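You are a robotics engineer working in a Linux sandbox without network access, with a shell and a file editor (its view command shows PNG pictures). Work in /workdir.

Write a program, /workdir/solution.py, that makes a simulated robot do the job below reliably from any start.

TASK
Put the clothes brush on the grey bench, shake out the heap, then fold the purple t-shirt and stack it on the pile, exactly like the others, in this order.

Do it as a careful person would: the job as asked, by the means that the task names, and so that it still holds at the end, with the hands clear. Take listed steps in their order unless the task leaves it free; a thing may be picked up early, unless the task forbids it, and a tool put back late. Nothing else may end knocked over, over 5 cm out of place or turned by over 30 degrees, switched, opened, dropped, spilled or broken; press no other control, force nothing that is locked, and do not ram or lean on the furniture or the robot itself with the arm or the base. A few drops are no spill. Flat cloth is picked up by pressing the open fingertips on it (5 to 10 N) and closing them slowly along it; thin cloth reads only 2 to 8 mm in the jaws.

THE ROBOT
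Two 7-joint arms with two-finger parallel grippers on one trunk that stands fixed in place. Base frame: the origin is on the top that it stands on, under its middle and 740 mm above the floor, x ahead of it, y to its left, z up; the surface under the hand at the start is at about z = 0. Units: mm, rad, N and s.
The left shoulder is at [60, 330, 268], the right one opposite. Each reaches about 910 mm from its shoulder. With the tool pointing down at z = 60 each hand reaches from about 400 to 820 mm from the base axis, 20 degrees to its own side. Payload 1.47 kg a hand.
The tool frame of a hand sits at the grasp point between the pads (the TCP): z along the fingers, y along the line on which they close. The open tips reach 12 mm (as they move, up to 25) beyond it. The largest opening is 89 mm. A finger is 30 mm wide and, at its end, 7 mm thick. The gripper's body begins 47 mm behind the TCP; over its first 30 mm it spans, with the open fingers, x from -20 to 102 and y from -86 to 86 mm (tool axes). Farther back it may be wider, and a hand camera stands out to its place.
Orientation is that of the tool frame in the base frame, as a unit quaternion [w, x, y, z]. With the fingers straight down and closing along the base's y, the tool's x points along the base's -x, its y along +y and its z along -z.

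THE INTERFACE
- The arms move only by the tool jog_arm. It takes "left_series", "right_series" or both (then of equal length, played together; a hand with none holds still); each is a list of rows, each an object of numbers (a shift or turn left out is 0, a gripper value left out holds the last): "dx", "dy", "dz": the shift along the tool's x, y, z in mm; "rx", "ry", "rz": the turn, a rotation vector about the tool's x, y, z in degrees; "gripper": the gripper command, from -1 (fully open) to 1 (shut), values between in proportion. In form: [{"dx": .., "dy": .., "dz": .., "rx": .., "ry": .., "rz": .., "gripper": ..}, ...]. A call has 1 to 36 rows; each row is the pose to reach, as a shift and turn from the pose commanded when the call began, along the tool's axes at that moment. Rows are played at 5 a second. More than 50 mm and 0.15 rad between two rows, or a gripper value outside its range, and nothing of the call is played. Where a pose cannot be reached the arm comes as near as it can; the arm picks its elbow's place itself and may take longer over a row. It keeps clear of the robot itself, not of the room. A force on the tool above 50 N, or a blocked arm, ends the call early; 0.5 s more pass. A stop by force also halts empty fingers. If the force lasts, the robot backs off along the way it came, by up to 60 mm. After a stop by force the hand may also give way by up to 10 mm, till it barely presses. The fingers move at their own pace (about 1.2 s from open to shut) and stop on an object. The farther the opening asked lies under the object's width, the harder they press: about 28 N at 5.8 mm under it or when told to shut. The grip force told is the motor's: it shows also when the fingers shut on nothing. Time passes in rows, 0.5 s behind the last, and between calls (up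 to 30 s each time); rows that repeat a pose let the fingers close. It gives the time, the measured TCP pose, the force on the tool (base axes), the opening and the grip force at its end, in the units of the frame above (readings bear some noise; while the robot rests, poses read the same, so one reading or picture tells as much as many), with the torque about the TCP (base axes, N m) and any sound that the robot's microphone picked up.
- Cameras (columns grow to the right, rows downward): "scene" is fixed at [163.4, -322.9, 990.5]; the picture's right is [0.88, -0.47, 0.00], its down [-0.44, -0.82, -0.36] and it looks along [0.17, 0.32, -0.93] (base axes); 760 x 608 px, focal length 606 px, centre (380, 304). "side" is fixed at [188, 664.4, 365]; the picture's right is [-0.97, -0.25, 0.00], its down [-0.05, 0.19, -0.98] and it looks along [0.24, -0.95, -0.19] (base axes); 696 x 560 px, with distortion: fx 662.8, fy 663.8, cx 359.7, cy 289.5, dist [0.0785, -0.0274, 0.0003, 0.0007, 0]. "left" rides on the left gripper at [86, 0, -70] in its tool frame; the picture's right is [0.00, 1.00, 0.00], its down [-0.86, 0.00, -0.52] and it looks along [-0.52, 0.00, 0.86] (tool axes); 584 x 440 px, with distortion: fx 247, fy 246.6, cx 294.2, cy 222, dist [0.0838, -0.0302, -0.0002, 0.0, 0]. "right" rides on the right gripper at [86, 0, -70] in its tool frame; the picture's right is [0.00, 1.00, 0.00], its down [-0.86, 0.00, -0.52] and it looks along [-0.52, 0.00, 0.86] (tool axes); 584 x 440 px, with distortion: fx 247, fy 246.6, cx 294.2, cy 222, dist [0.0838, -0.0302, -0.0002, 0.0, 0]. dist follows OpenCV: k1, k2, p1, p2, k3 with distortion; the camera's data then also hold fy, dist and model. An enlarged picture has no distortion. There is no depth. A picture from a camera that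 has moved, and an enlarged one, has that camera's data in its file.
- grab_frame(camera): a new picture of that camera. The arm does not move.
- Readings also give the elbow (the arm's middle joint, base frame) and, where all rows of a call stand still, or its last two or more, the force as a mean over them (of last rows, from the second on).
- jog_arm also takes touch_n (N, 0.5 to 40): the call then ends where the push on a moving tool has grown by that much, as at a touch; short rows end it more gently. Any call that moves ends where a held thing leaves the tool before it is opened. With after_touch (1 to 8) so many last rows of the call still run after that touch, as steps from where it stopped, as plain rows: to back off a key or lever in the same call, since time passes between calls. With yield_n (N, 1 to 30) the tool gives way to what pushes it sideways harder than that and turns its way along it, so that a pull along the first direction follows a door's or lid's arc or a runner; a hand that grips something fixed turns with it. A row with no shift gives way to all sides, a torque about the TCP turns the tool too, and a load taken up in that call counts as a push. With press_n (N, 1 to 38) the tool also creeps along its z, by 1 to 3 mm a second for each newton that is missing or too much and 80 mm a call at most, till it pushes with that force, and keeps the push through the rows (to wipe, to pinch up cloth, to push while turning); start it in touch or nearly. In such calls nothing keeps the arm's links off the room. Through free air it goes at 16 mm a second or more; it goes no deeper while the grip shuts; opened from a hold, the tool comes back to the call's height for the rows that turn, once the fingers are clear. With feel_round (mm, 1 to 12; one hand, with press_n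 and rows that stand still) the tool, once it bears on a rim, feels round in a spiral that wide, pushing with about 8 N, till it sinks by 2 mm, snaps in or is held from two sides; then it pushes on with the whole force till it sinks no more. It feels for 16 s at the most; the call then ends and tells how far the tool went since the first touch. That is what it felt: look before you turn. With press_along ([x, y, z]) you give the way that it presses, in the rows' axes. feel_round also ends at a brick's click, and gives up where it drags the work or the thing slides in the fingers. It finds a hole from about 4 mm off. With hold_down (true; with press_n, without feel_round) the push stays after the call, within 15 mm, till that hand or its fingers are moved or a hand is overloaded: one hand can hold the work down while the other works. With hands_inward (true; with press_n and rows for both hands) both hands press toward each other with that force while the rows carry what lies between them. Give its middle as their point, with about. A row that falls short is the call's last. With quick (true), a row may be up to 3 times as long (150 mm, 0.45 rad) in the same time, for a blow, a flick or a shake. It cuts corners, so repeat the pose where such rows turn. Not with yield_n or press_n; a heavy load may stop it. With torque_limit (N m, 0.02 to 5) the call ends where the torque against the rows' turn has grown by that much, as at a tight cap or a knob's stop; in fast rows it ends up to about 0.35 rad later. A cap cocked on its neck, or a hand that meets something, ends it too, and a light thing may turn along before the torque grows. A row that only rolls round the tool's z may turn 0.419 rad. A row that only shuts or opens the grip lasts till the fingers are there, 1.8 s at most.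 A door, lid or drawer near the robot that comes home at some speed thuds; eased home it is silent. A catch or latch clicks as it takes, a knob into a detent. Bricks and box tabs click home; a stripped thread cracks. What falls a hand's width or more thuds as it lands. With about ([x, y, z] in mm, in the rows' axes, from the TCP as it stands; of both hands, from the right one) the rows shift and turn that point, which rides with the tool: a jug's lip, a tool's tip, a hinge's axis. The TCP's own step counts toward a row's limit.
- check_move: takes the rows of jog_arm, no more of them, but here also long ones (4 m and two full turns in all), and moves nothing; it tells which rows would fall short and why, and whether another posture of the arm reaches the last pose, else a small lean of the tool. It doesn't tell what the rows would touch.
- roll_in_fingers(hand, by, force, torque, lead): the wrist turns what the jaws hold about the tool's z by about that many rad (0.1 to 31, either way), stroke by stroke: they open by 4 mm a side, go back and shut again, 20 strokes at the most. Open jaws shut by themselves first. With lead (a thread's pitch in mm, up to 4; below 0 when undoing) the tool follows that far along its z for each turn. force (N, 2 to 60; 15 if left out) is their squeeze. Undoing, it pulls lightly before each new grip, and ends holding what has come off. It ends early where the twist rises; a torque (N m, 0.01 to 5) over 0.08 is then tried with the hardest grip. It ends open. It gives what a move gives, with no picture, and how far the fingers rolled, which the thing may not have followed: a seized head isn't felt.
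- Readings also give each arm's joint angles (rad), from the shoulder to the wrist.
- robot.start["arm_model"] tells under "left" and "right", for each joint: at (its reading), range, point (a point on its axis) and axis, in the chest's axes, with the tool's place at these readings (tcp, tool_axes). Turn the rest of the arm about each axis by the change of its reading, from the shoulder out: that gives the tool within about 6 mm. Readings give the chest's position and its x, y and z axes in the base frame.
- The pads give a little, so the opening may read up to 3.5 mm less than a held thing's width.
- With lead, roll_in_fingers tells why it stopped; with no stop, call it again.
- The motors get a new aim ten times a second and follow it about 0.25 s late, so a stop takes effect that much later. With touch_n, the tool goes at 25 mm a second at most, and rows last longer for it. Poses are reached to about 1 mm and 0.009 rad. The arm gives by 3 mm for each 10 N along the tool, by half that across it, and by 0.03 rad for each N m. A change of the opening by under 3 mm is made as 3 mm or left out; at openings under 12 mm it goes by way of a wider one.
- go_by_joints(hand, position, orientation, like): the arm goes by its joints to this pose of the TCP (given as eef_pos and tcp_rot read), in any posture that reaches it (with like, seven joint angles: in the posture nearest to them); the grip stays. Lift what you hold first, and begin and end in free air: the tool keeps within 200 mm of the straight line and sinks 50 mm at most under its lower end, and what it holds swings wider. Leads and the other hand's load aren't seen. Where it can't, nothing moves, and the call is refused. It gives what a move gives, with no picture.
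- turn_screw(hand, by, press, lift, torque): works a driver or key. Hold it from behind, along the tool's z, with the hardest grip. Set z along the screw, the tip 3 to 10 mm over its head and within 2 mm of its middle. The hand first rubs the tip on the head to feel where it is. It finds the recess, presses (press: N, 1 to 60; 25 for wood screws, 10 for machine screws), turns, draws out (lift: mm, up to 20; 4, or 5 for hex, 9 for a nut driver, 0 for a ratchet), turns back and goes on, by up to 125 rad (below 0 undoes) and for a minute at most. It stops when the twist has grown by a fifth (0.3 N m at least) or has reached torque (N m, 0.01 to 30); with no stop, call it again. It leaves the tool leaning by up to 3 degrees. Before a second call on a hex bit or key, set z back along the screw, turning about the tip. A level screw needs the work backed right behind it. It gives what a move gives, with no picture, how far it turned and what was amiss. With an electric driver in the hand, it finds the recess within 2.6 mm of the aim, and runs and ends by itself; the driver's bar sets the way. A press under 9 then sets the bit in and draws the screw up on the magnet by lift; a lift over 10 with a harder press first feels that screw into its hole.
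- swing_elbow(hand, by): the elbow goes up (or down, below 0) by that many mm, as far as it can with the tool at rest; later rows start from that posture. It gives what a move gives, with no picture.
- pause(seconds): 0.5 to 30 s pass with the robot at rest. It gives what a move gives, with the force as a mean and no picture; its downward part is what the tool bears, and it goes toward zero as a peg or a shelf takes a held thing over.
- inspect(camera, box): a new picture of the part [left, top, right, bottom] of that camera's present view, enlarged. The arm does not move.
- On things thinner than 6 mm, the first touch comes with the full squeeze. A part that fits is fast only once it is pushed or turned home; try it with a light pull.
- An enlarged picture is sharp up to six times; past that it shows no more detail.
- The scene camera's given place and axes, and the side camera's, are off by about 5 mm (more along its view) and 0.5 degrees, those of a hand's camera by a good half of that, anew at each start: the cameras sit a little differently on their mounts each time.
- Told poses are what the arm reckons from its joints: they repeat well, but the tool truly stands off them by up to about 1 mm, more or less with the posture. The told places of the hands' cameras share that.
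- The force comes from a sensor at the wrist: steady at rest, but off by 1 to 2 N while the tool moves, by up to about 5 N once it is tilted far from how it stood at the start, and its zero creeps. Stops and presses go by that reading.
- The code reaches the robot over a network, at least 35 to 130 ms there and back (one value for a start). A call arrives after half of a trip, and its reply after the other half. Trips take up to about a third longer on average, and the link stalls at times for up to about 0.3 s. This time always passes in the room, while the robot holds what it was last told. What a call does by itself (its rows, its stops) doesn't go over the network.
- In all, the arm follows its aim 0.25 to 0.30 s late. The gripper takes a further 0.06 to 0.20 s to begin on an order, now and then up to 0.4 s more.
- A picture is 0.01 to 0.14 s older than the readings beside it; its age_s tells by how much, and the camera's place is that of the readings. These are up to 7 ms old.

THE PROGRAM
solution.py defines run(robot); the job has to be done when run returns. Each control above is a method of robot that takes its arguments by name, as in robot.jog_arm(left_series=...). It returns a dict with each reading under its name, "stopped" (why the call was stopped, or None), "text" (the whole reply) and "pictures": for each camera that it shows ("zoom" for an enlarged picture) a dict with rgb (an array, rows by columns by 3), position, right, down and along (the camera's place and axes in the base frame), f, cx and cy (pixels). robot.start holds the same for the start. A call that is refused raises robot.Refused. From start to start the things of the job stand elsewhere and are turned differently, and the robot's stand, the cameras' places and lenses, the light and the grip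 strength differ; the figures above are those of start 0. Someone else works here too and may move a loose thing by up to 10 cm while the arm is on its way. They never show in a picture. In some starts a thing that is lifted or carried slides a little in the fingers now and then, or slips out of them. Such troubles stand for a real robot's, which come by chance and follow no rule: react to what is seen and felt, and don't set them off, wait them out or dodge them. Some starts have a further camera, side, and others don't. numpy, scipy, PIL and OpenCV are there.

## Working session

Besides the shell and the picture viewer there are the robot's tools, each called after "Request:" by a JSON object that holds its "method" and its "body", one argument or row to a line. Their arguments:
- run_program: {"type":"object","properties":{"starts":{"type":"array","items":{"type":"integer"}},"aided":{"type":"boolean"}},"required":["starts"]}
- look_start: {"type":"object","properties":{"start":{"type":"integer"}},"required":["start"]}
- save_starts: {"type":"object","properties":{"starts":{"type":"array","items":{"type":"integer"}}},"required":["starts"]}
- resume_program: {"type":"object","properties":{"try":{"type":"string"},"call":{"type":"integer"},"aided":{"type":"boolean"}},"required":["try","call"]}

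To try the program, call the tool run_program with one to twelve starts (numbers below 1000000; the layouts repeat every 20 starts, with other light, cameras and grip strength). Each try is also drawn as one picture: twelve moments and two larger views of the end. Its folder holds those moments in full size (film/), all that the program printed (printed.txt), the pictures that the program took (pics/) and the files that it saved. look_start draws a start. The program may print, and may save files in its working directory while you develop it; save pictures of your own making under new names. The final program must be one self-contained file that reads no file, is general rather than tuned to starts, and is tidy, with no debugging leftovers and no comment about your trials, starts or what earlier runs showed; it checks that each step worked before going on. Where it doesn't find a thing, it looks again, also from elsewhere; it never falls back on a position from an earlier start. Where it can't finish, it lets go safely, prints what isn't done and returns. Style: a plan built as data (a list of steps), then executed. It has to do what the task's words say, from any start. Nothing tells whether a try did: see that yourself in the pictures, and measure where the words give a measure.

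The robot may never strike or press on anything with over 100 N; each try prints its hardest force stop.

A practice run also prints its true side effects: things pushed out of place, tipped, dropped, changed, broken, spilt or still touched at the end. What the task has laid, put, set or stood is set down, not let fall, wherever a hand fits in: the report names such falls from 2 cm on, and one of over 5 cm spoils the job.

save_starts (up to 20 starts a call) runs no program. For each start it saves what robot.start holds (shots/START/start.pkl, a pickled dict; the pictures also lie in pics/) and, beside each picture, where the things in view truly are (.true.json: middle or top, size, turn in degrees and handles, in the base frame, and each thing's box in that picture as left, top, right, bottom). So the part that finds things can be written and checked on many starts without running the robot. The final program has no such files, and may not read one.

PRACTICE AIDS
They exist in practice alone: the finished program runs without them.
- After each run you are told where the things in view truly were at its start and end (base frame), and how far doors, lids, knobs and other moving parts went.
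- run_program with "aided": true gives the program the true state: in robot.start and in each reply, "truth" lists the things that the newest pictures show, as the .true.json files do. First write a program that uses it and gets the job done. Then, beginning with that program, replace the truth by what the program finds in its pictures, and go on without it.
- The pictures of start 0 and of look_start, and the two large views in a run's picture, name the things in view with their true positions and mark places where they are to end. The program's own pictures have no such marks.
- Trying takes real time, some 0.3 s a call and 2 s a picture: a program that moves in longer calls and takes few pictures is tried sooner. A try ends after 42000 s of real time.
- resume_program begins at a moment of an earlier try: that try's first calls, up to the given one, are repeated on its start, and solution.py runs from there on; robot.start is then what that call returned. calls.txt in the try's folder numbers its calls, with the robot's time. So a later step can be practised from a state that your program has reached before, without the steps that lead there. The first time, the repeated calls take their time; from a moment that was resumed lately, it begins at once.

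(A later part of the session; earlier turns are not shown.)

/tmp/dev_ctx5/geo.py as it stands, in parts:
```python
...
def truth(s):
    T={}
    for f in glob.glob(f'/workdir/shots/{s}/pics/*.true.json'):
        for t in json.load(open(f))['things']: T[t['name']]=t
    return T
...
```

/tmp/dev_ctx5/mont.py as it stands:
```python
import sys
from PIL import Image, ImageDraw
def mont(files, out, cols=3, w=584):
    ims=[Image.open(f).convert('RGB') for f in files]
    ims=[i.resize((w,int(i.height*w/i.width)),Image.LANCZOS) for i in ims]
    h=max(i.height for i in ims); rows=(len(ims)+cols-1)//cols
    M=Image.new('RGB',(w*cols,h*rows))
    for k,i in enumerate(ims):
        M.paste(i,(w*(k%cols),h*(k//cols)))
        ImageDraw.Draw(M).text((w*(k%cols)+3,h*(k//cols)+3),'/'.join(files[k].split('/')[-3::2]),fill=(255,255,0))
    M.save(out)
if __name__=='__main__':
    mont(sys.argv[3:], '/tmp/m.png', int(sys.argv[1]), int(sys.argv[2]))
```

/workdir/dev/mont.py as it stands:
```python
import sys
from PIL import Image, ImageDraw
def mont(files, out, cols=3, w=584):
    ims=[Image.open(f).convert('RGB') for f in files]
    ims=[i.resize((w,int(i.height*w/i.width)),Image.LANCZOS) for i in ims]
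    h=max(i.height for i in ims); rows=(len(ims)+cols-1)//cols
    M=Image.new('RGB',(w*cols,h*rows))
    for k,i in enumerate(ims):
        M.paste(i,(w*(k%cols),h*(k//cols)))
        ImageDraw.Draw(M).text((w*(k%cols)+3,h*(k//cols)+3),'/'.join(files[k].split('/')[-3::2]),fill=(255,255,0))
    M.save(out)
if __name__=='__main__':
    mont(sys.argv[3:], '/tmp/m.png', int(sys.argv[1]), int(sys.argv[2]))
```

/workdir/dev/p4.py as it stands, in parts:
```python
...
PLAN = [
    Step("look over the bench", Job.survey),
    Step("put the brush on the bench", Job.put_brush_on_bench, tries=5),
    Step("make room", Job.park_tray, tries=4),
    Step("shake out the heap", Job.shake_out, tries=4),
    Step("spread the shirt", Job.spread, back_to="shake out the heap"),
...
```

View /tmp/b.png

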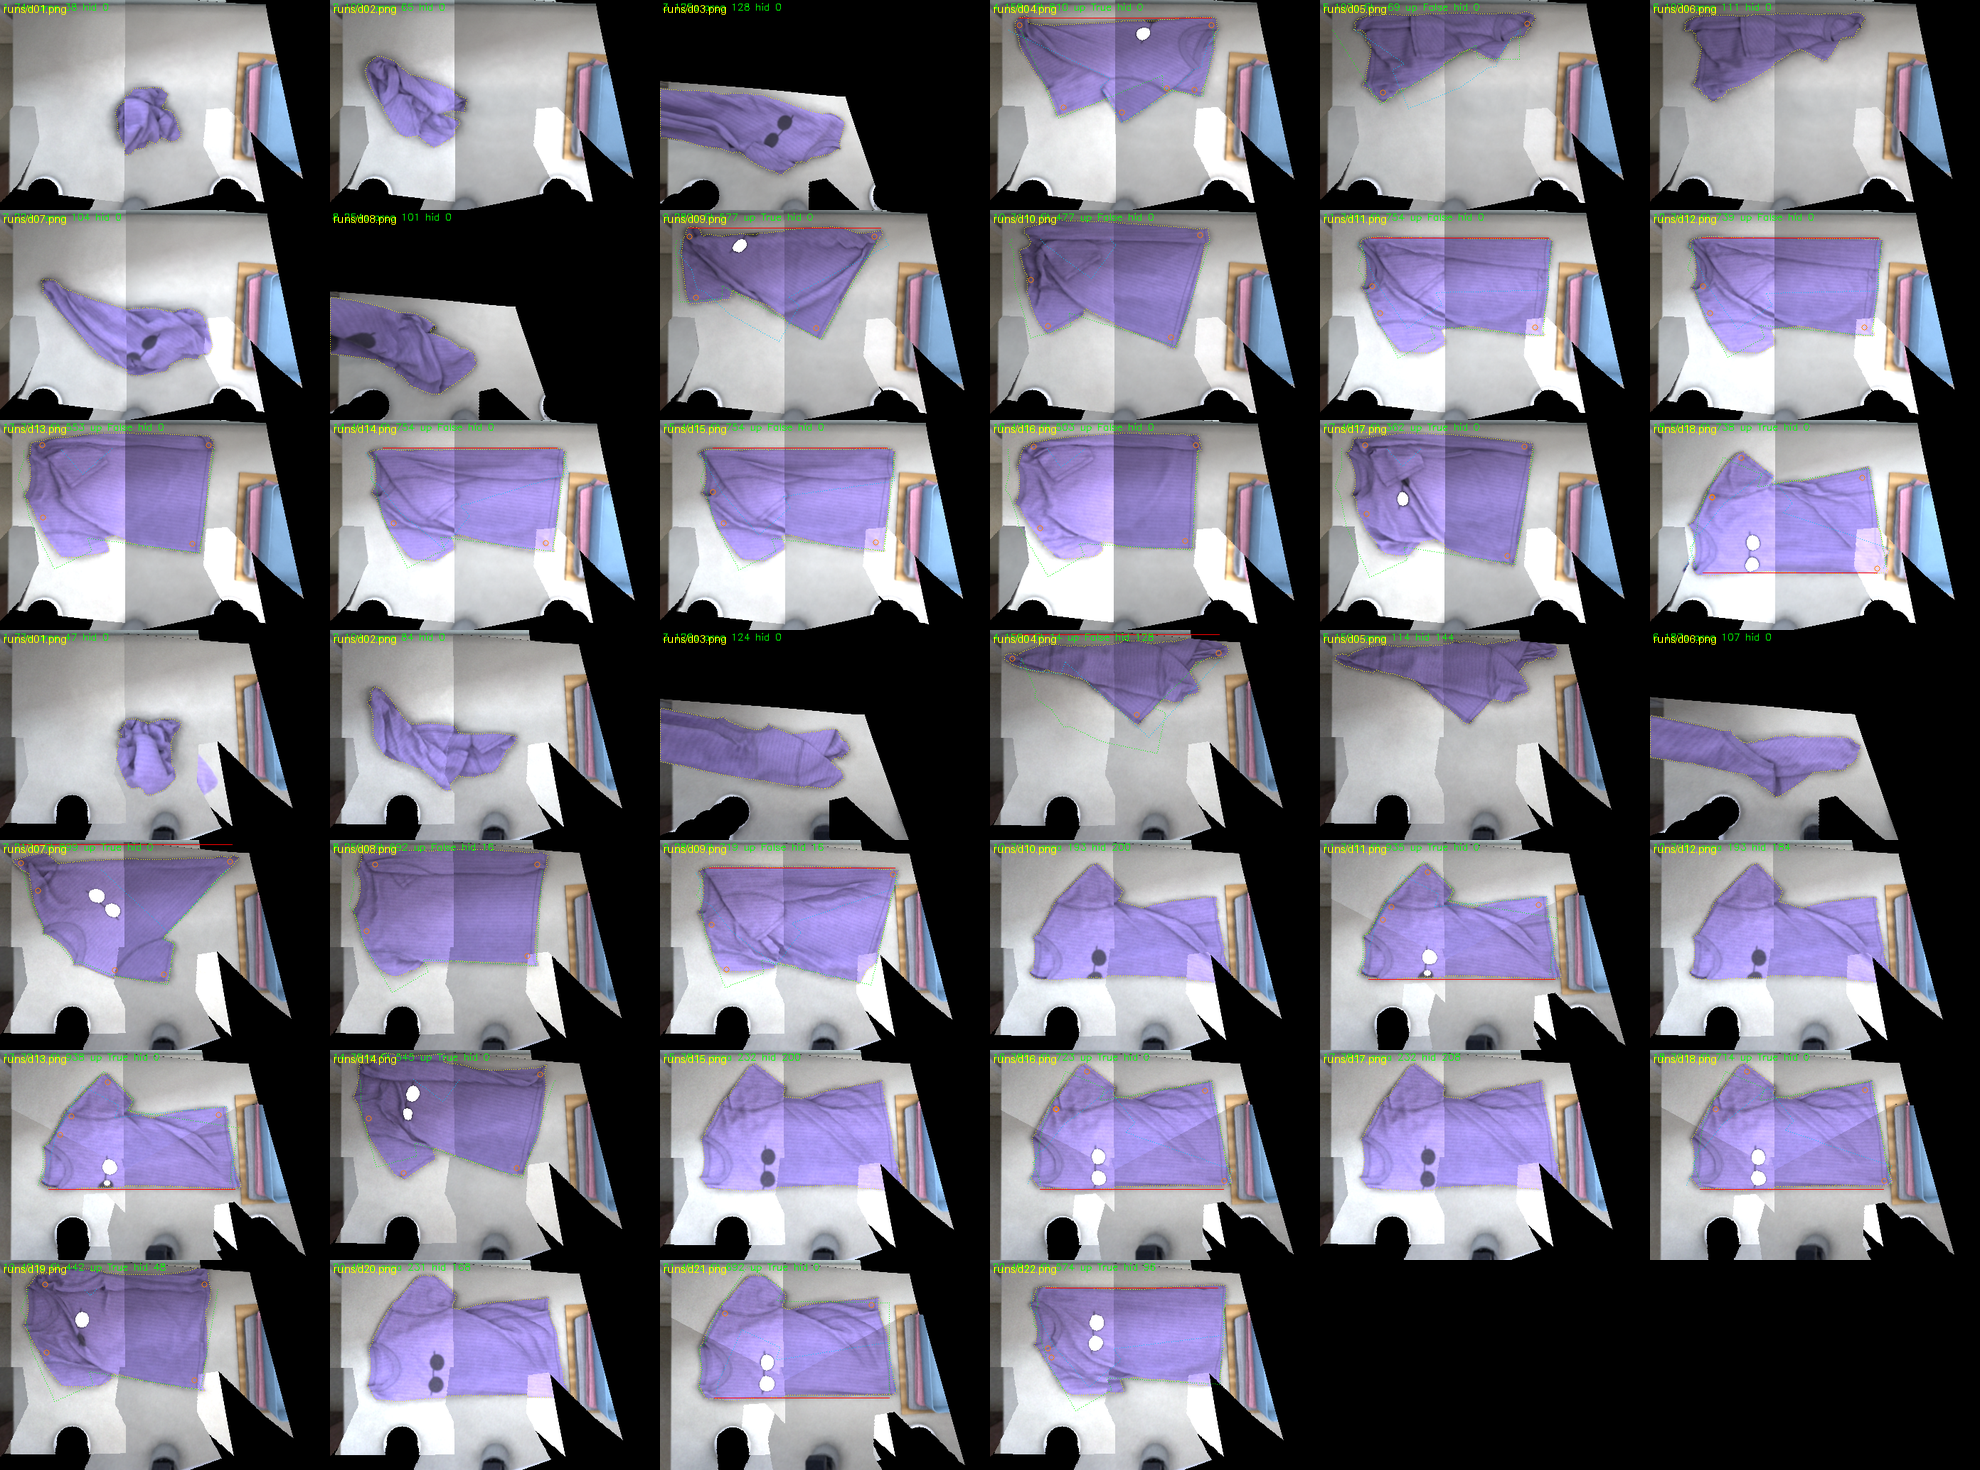

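```bash
cd /workdir; cat dev/geo.py dev/load.py; ls shots shots/4 shots/4/pics; python3 - <<'E'
import json,glob
for s in (4,0):
    for f in sorted(glob.glob(f'shots/{s}/pics/*scene*.true.json')):
        print(s,json.dumps(json.load(open(f)))[:2500])
E
```

```text
import json,glob,pickle,numpy as np,cv2
def truth(s):
    T={}
    for f in glob.glob(f'/workdir/shots/{s}/pics/*.true.json'):
        for t in json.load(open(f))['things']: T[t['name']]=t
    return T
def start(s): return pickle.load(open(f'/workdir/shots/{s}/start.pkl','rb'))
def loadpic(path):
    p=json.load(open(path.replace('.png','.json'))); p={k:(np.array(v) if isinstance(v,list) else v) for k,v in p.items()}
    p['rgb']=cv2.imread(path)[:,:,::-1].copy(); return p
def rays(p,uv):
    uv=np.asarray(uv,float).reshape(-1,2)
    K=np.array([[p['f'],0,p['cx']],[0,p.get('fy',p['f']),p['cy']],[0,0,1.]])
    n=cv2.undistortPoints(uv[:,None],K,np.array(p.get('dist',np.zeros(5)),float))[:,0]
    return n[:,:1]*p['right']+n[:,1:]*p['down']+p['along']
def proj(p,X):
    d=np.asarray(X,float)-p['position']; z=d@p['along']; x=d@p['right']/z; y=d@p['down']/z
    if 'dist' in p:
        k1,k2,p1,p2,_=p['dist']; r2=np.minimum(x*x+y*y,2.6); g=1+k1*r2+k2*r2*r2
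        x,y=x*g+2*p1*x*y+p2*(r2+2*x*x),y*g+p1*(r2+2*y*y)+2*p2*x*y
    return np.stack([x*p['f']+p['cx'],y*p.get('fy',p['f'])+p['cy']],-1)
def ortho(p,z=0,x=(-150,800),y=(-1000,900),res=2.):
    X,Y=np.meshgrid(np.arange(x[1],x[0],-res),np.arange(y[1],y[0],-res),indexing='ij')
    uv=proj(p,np.stack([X,Y,np.full_like(X,z)],-1)).astype(np.float32)
    return cv2.remap(p['rgb'],uv[...,0],uv[...,1],cv2.INTER_LINEAR)
import sys,glob,time,os,pickle; sys.path.insert(0,'/workdir/dev')
for _f in ('p1','p2','p3','p4'):
    if os.path.exists(f'/workdir/dev/{_f}.py'): exec(compile(open(f'/workdir/dev/{_f}.py').read(),f'/workdir/dev/{_f}.py','exec'))
import geo
def rgb(v):
    c=np.exp(np.dstack([v.light+v.tint[...,1],v.light,v.light+v.tint[...,0]]))*140*v.seen[...,None]
    return np.clip(c,0,255).astype('u1')
def up(im): return np.ascontiguousarray(im[::-1,::-1])
def line(im,pts,col,close=True): cv2.polylines(im,[to_cells(pts)],close,col,1)
def sheet(ims,cols,scale=1,out='/tmp/m.png'):
    ims=list(ims)+[np.zeros_like(ims[0])]*(-len(ims)%cols)
    m=np.vstack([np.hstack(ims[i:i+cols]) for i in range(0,len(ims),cols)]); cv2.imwrite(out,cv2.resize(m,None,fx=scale,fy=scale,interpolation=cv2.INTER_AREA))
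shots:
0
1
10
11
12
13
14
15
16
17
18
19
2
3
4
5
6
7
8
9

shots/4:
pics
start.pkl

shots/4/pics:
000_left.json
000_left.png
000_left.true.json
000_right.json
000_right.png
000_right.true.json
000_scene.json
000_scene.png
000_scene.true.json
000_side.json
000_side.png
000_side.true.json
4 {"time_s": 0.0, "things": [{"name": "clothes brush", "centre": [336.0, 6.0, 59.0], "size": [126.0, 42.0, 30.0], "yaw": 4.0, "tilt": 0, "foot_top_z": [44.0, 74.0], "box": [447, 388, 482, 428]}, {"name": "grey bench", "top": [295.0, 147.0, 0.0], "size": [1380.0, 780.0], "yaw": -90.0}, {"name": "purple t-shirt", "centre": [287.0, 356.0, 54.0], "corners": [[205.0, 266.0, 30.0], [299.0, 246.0, 14.0], [372.0, 432.0, 113.0], [211.0, 469.0, 22.0]], "top_z": 166.0, "own_corners": [[205.0, 394.0, 2.0], [230.0, 377.0, 2.0], [199.0, 307.0, 26.0], [211.0, 314.0, 1.0]], "lies_open": 0.1, "neck": [317.0, 346.0, 87.0], "box": [307, 196, 411, 327]}, {"name": "folded pink t-shirt", "centre": [376.0, -88.0, 34.0], "size": [286.0, 372.0, 20.0], "yaw": -79.0, "tilt": 0, "foot_top_z": [25.0, 44.0], "box": [405, 372, 622, 565]}, {"name": "laundry tray", "centre": [181.0, 650.0, 25.0], "size": [310.0, 230.0, 50.0], "yaw": -156.0, "tilt": 0, "foot_top_z": [0.0, 50.0], "box": [172, 129, 340, 259]}, {"name": "folded grey t-shirt", "centre": [389.0, -74.0, 14.0], "size": [286.0, 372.0, 20.0], "yaw": -81.0, "tilt": 0, "foot_top_z": [1.0, 27.0], "box": [404, 368, 483, 441]}, {"name": "shirt board", "centre": [382.0, -83.0, 3.0], "size": [320.0, 390.0, 5.0], "yaw": -80.0, "tilt": 0, "foot_top_z": [0.0, 5.0], "box": [386, 361, 622, 570]}]}
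0 {"time_s": 0.0, "things": [{"name": "clothes brush", "centre": [345.0, -422.0, 59.0], "size": [126.0, 42.0, 30.0], "yaw": -9.0, "tilt": 0, "foot_top_z": [44.0, 74.0], "box": [491, 523, 580, 578]}, {"name": "grey bench", "top": [345.0, -253.0, 0.0], "size": [1380.0, 780.0], "yaw": -90.0}, {"name": "purple t-shirt", "centre": [337.0, -20.0, 44.0], "corners": [[247.0, 51.0, 3.0], [271.0, -165.0, 7.0], [445.0, -91.0, 10.0], [400.0, 55.0, 62.0]], "top_z": 144.0, "own_corners": [[243.0, -28.0, 3.0], [347.0, -2.0, 2.0], [256.0, -145.0, 12.0], [268.0, 39.0, 1.0]], "lies_open": 0.12, "neck": [446.0, -52.0, 4.0], "box": [325, 252, 470, 419]}, {"name": "laundry tray", "centre": [478.0, 282.0, 25.0], "size": [310.0, 230.0, 50.0], "yaw": -161.0, "tilt": 0, "foot_top_z": [0.0, 50.0], "box": [283, 82, 481, 247]}, {"name": "folded pink t-shirt", "centre": [363.0, -523.0, 34.0], "size": [286.0, 372.0, 20.0], "yaw": -92.0, "tilt": 0, "foot_top_z": [25.0, 44.0], "box": [428, 496, 663, 608]}, {"name": "folded grey t-shirt", "centre": [379.0, -522.0, 14.0], "size": [286.0, 372.0, 20.0], "yaw": -95.0, "tilt": 0, "foot_top_z": [1.0, 27.0], "box": [430, 495, 570, 573]}, {"name": "shirt board", "centre": [369.0, -519.0, 3.0], "size": [320.0, 390.0, 5.0], "yaw": -93.0, "tilt": 0, "foot_top_z": [0.0, 5.0], "box": [407, 487, 728, 608]}]}
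```

```bash
cd /workdir; cat > /tmp/lay.py <<'E'
import sys; sys.path.insert(0,'/workdir/dev')
from geo import *
import glob,json
ims=[]
for s in range(20):
    T=truth(s); im=np.full((300,520,3),255,'u1'); P=lambda p:(int(260-(p[1]+50)/3.6),int(230-p[0]/3.6))
    for n,t in T.items():
        if 'size' not in t: continue
        c=t.get('centre',t.get('top')); a=np.radians(t['yaw']); u=np.array([np.cos(a),np.sin(a)]); v=np.array([-u[1],u[0]])
        pts=np.array([P(np.array(c[:2])+u*i*t['size'][0]/2+v*j*t['size'][1]/2) for i,j in ((1,1),(1,-1),(-1,-1),(-1,1))])
        cv2.polylines(im,[pts],True,(0,0,0) if 'bench' in n else (200,100,0) if 'tray' in n else (0,0,200),1)
    for p,r in (((60,330),65),((60,-330),65),((0,0),45)): cv2.circle(im,P(p),int(r/3.6),(0,150,0),1)
    cv2.circle(im,P((60,-330)),int(800/3.6),(200,200,200),1); cv2.circle(im,P((60,330)),int(800/3.6),(200,200,200),1)
    cv2.putText(im,str(s),(5,20),0,.7,(0,0,0),2); ims.append(im)
    p=T['folded pink t-shirt']; b=T['grey bench']; tr=T.get('laundry tray',{})
    print(s,b['top'][:2],p['centre'][:2],p['yaw']+90,tr.get('centre'),tr.get('yaw'),[(n,t.get('centre'),t.get('size')) for n,t in T.items() if not any(k in n for k in('shirt','bench','tray','brush'))])
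cv2.imwrite('/tmp/m.png',np.vstack([np.hstack(ims[i:i+4]) for i in range(0,20,4)]))
E
python3 /tmp/lay.py; ls runs/010_start4 runs/010_start9; cp /tmp/m.png /tmp/a.png
```

```text
0 [345.0, -253.0] [363.0, -523.0] -2.0 [478.0, 282.0, 25.0] -161.0 []
1 [345.0, -253.0] [409.0, -484.0] -4.0 [401.0, 203.0, 25.0] 177.0 []
2 [345.0, -203.0] [412.0, -468.0] 17.0 [402.0, 306.0, 25.0] -153.0 []
3 [295.0, -153.0] [354.0, -423.0] 5.0 [343.0, 330.0, 25.0] 168.0 []
4 [295.0, 147.0] [376.0, -88.0] 11.0 [181.0, 650.0, 25.0] -156.0 []
5 [295.0, 147.0] [390.0, -108.0] 21.0 [196.0, 656.0, 25.0] 177.0 []
6 [295.0, -153.0] [368.0, -406.0] 15.0 [443.0, 338.0, 25.0] 171.0 []
7 [245.0, -203.0] [345.0, -465.0] -8.0 [372.0, 302.0, 25.0] 164.0 []
8 [345.0, -3.0] [420.0, -256.0] 10.0 [259.0, 565.0, 25.0] 176.0 []
9 [295.0, 147.0] [328.0, -90.0] -2.0 [194.0, 644.0, 25.0] -177.0 []
10 [295.0, -203.0] [378.0, -433.0] -13.0 [318.0, 335.0, 25.0] 175.0 []
11 [295.0, 147.0] [320.0, -99.0] 4.0 [203.0, 674.0, 25.0] -171.0 []
12 [295.0, -303.0] [335.0, -578.0] 6.0 [325.0, 215.0, 25.0] 166.0 []
13 [345.0, -103.0] [384.0, -348.0] 19.0 [367.0, 392.0, 25.0] -169.0 []
14 [295.0, -253.0] [393.0, -494.0] 16.0 None None [('orange cloth', [306.0, -827.0, 20.0], None)]
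15 [295.0, -103.0] [345.0, -354.0] 9.0 [418.0, 451.0, 25.0] -168.0 []
16 [295.0, 147.0] [321.0, -76.0] -11.0 None None []
17 [345.0, -153.0] [397.0, -402.0] -14.0 [409.0, 368.0, 25.0] 153.0 []
18 [295.0, -203.0] [380.0, -445.0] -2.0 [437.0, 322.0, 25.0] -172.0 []
19 [345.0, -303.0] [351.0, -557.0] -12.0 [423.0, 168.0, 25.0] -171.0 []
runs/010_start4:
calls.txt
d01.png
d02.png
d03.png
d04.png
film
film.png
log.txt
pics
printed.txt
s01.jpg
s02.jpg
s03.jpg
s04.jpg
solution.py

runs/010_start9:
calls.txt
film
film.png
log.txt
pics
printed.txt
solution.py
```

View /tmp/a.png

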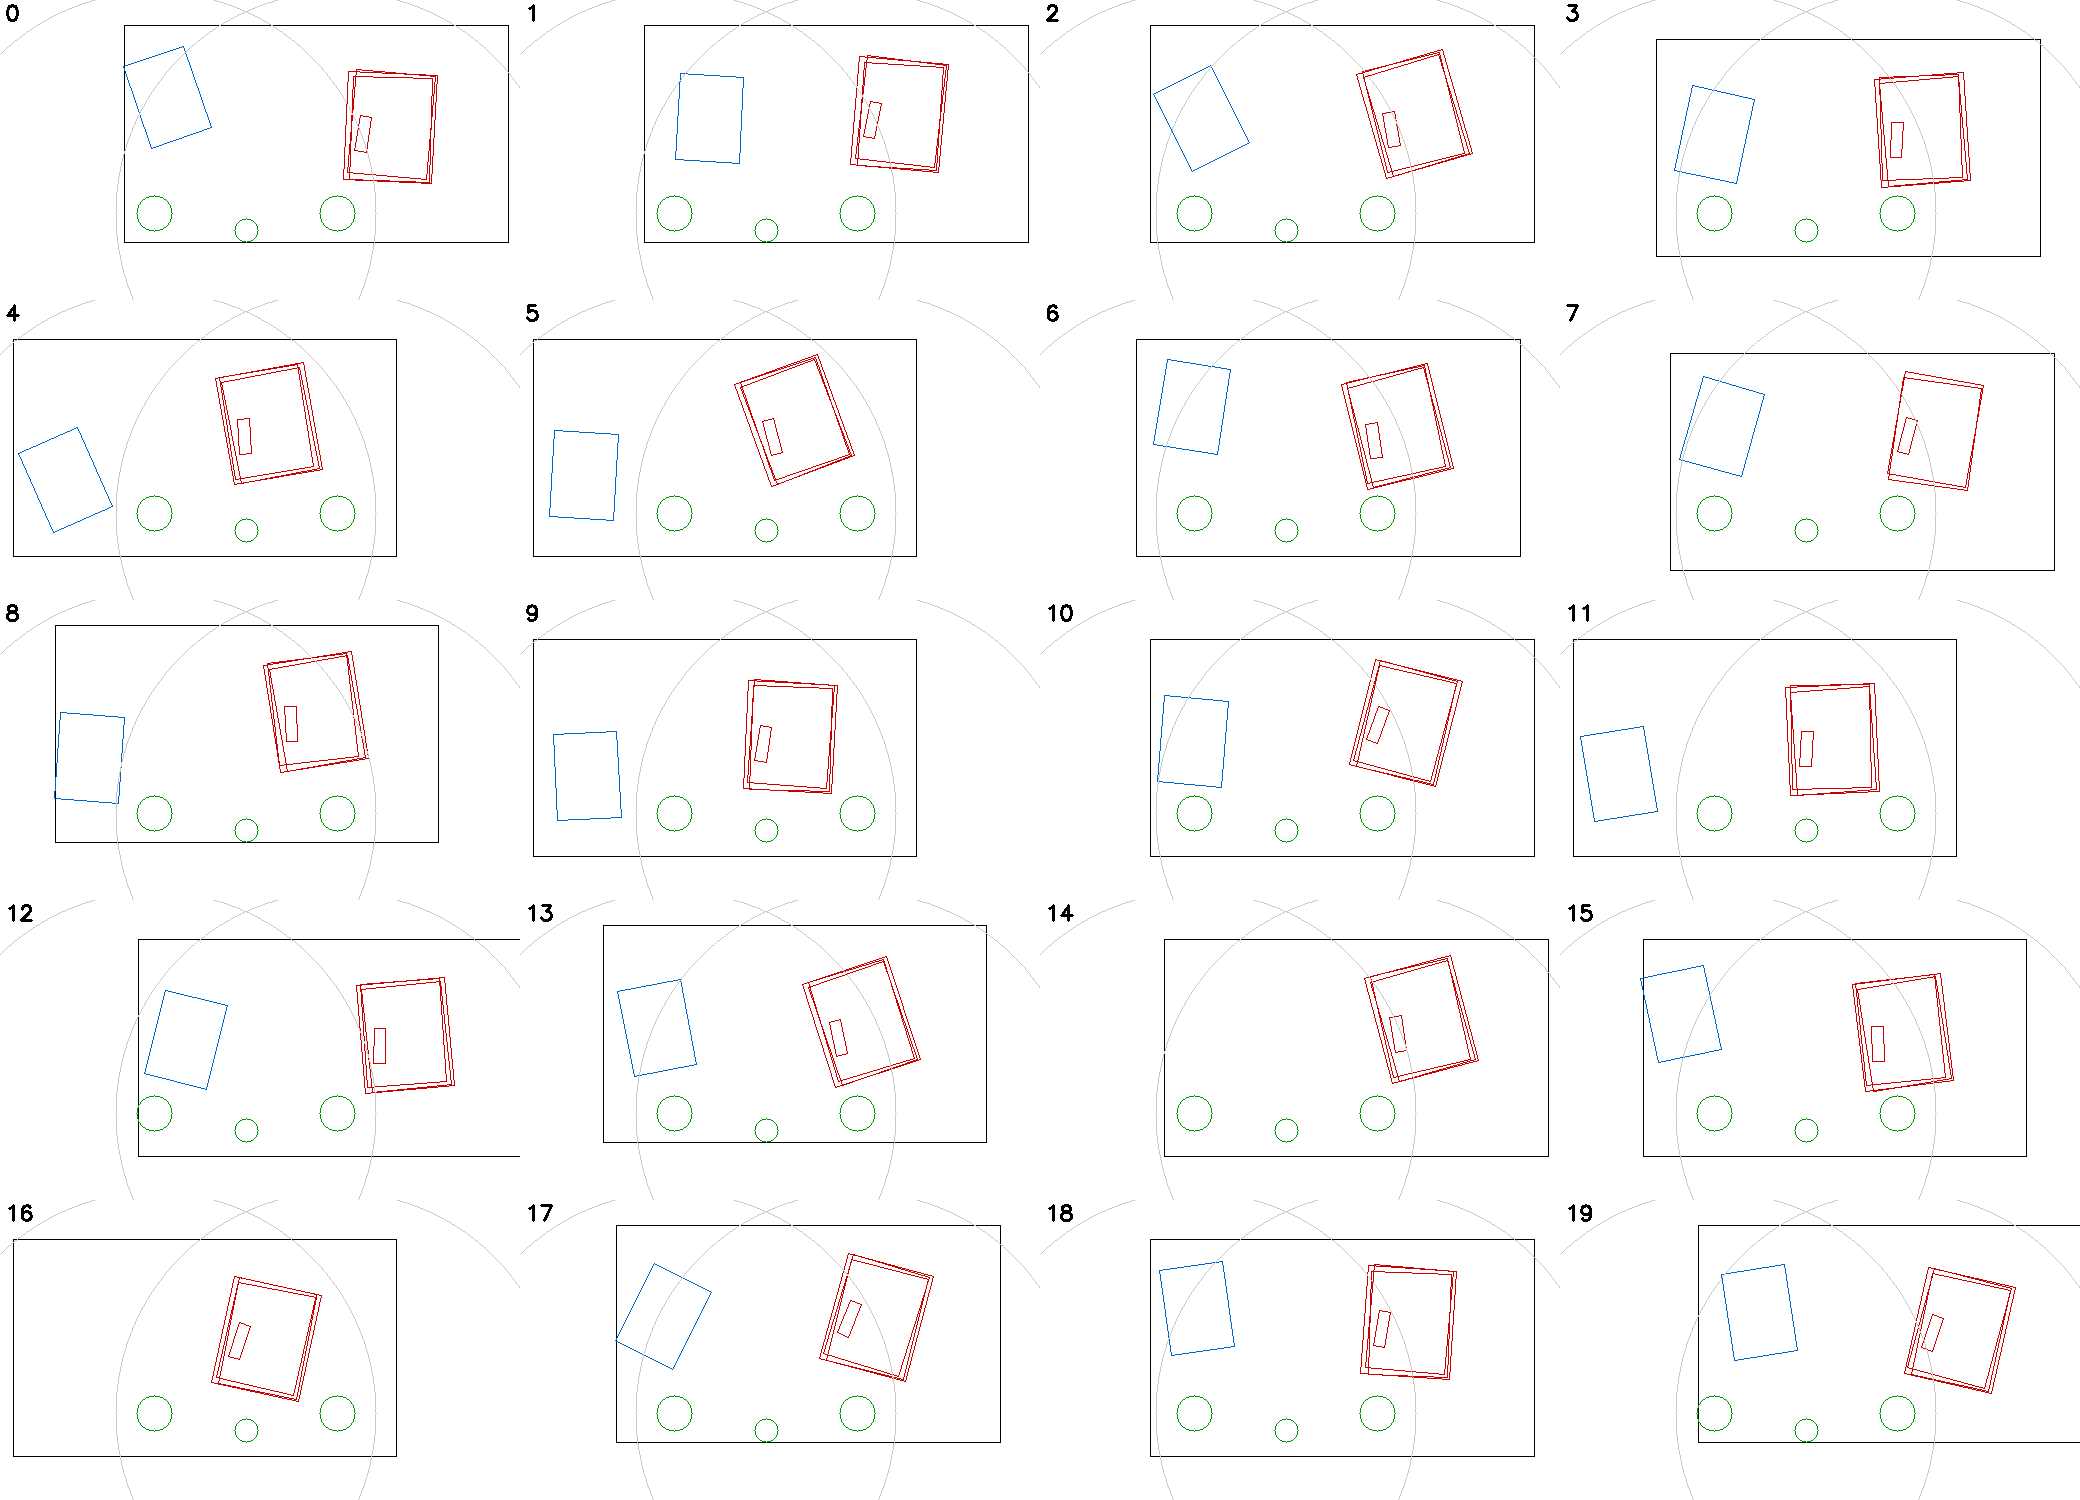

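```bash
cd /workdir
python3 dev/mont.py 6 330 runs/010_start6/d{03,04,05,06,07,08,09,10,11,12,13,14,15,16,17,18}.png runs/010_start7/d{03,04,05,06,07,08,09,10,11,12,13,14,15,16}.png runs/010_start18/d0[2-7].png; cp /tmp/m.png /tmp/a.png; python3 dev/mont.py 6 330 $(ls runs/010_start8/d*.png | sed -n 2,31p); cp /tmp/m.png /tmp/b.png
```

```text
(no output)
```

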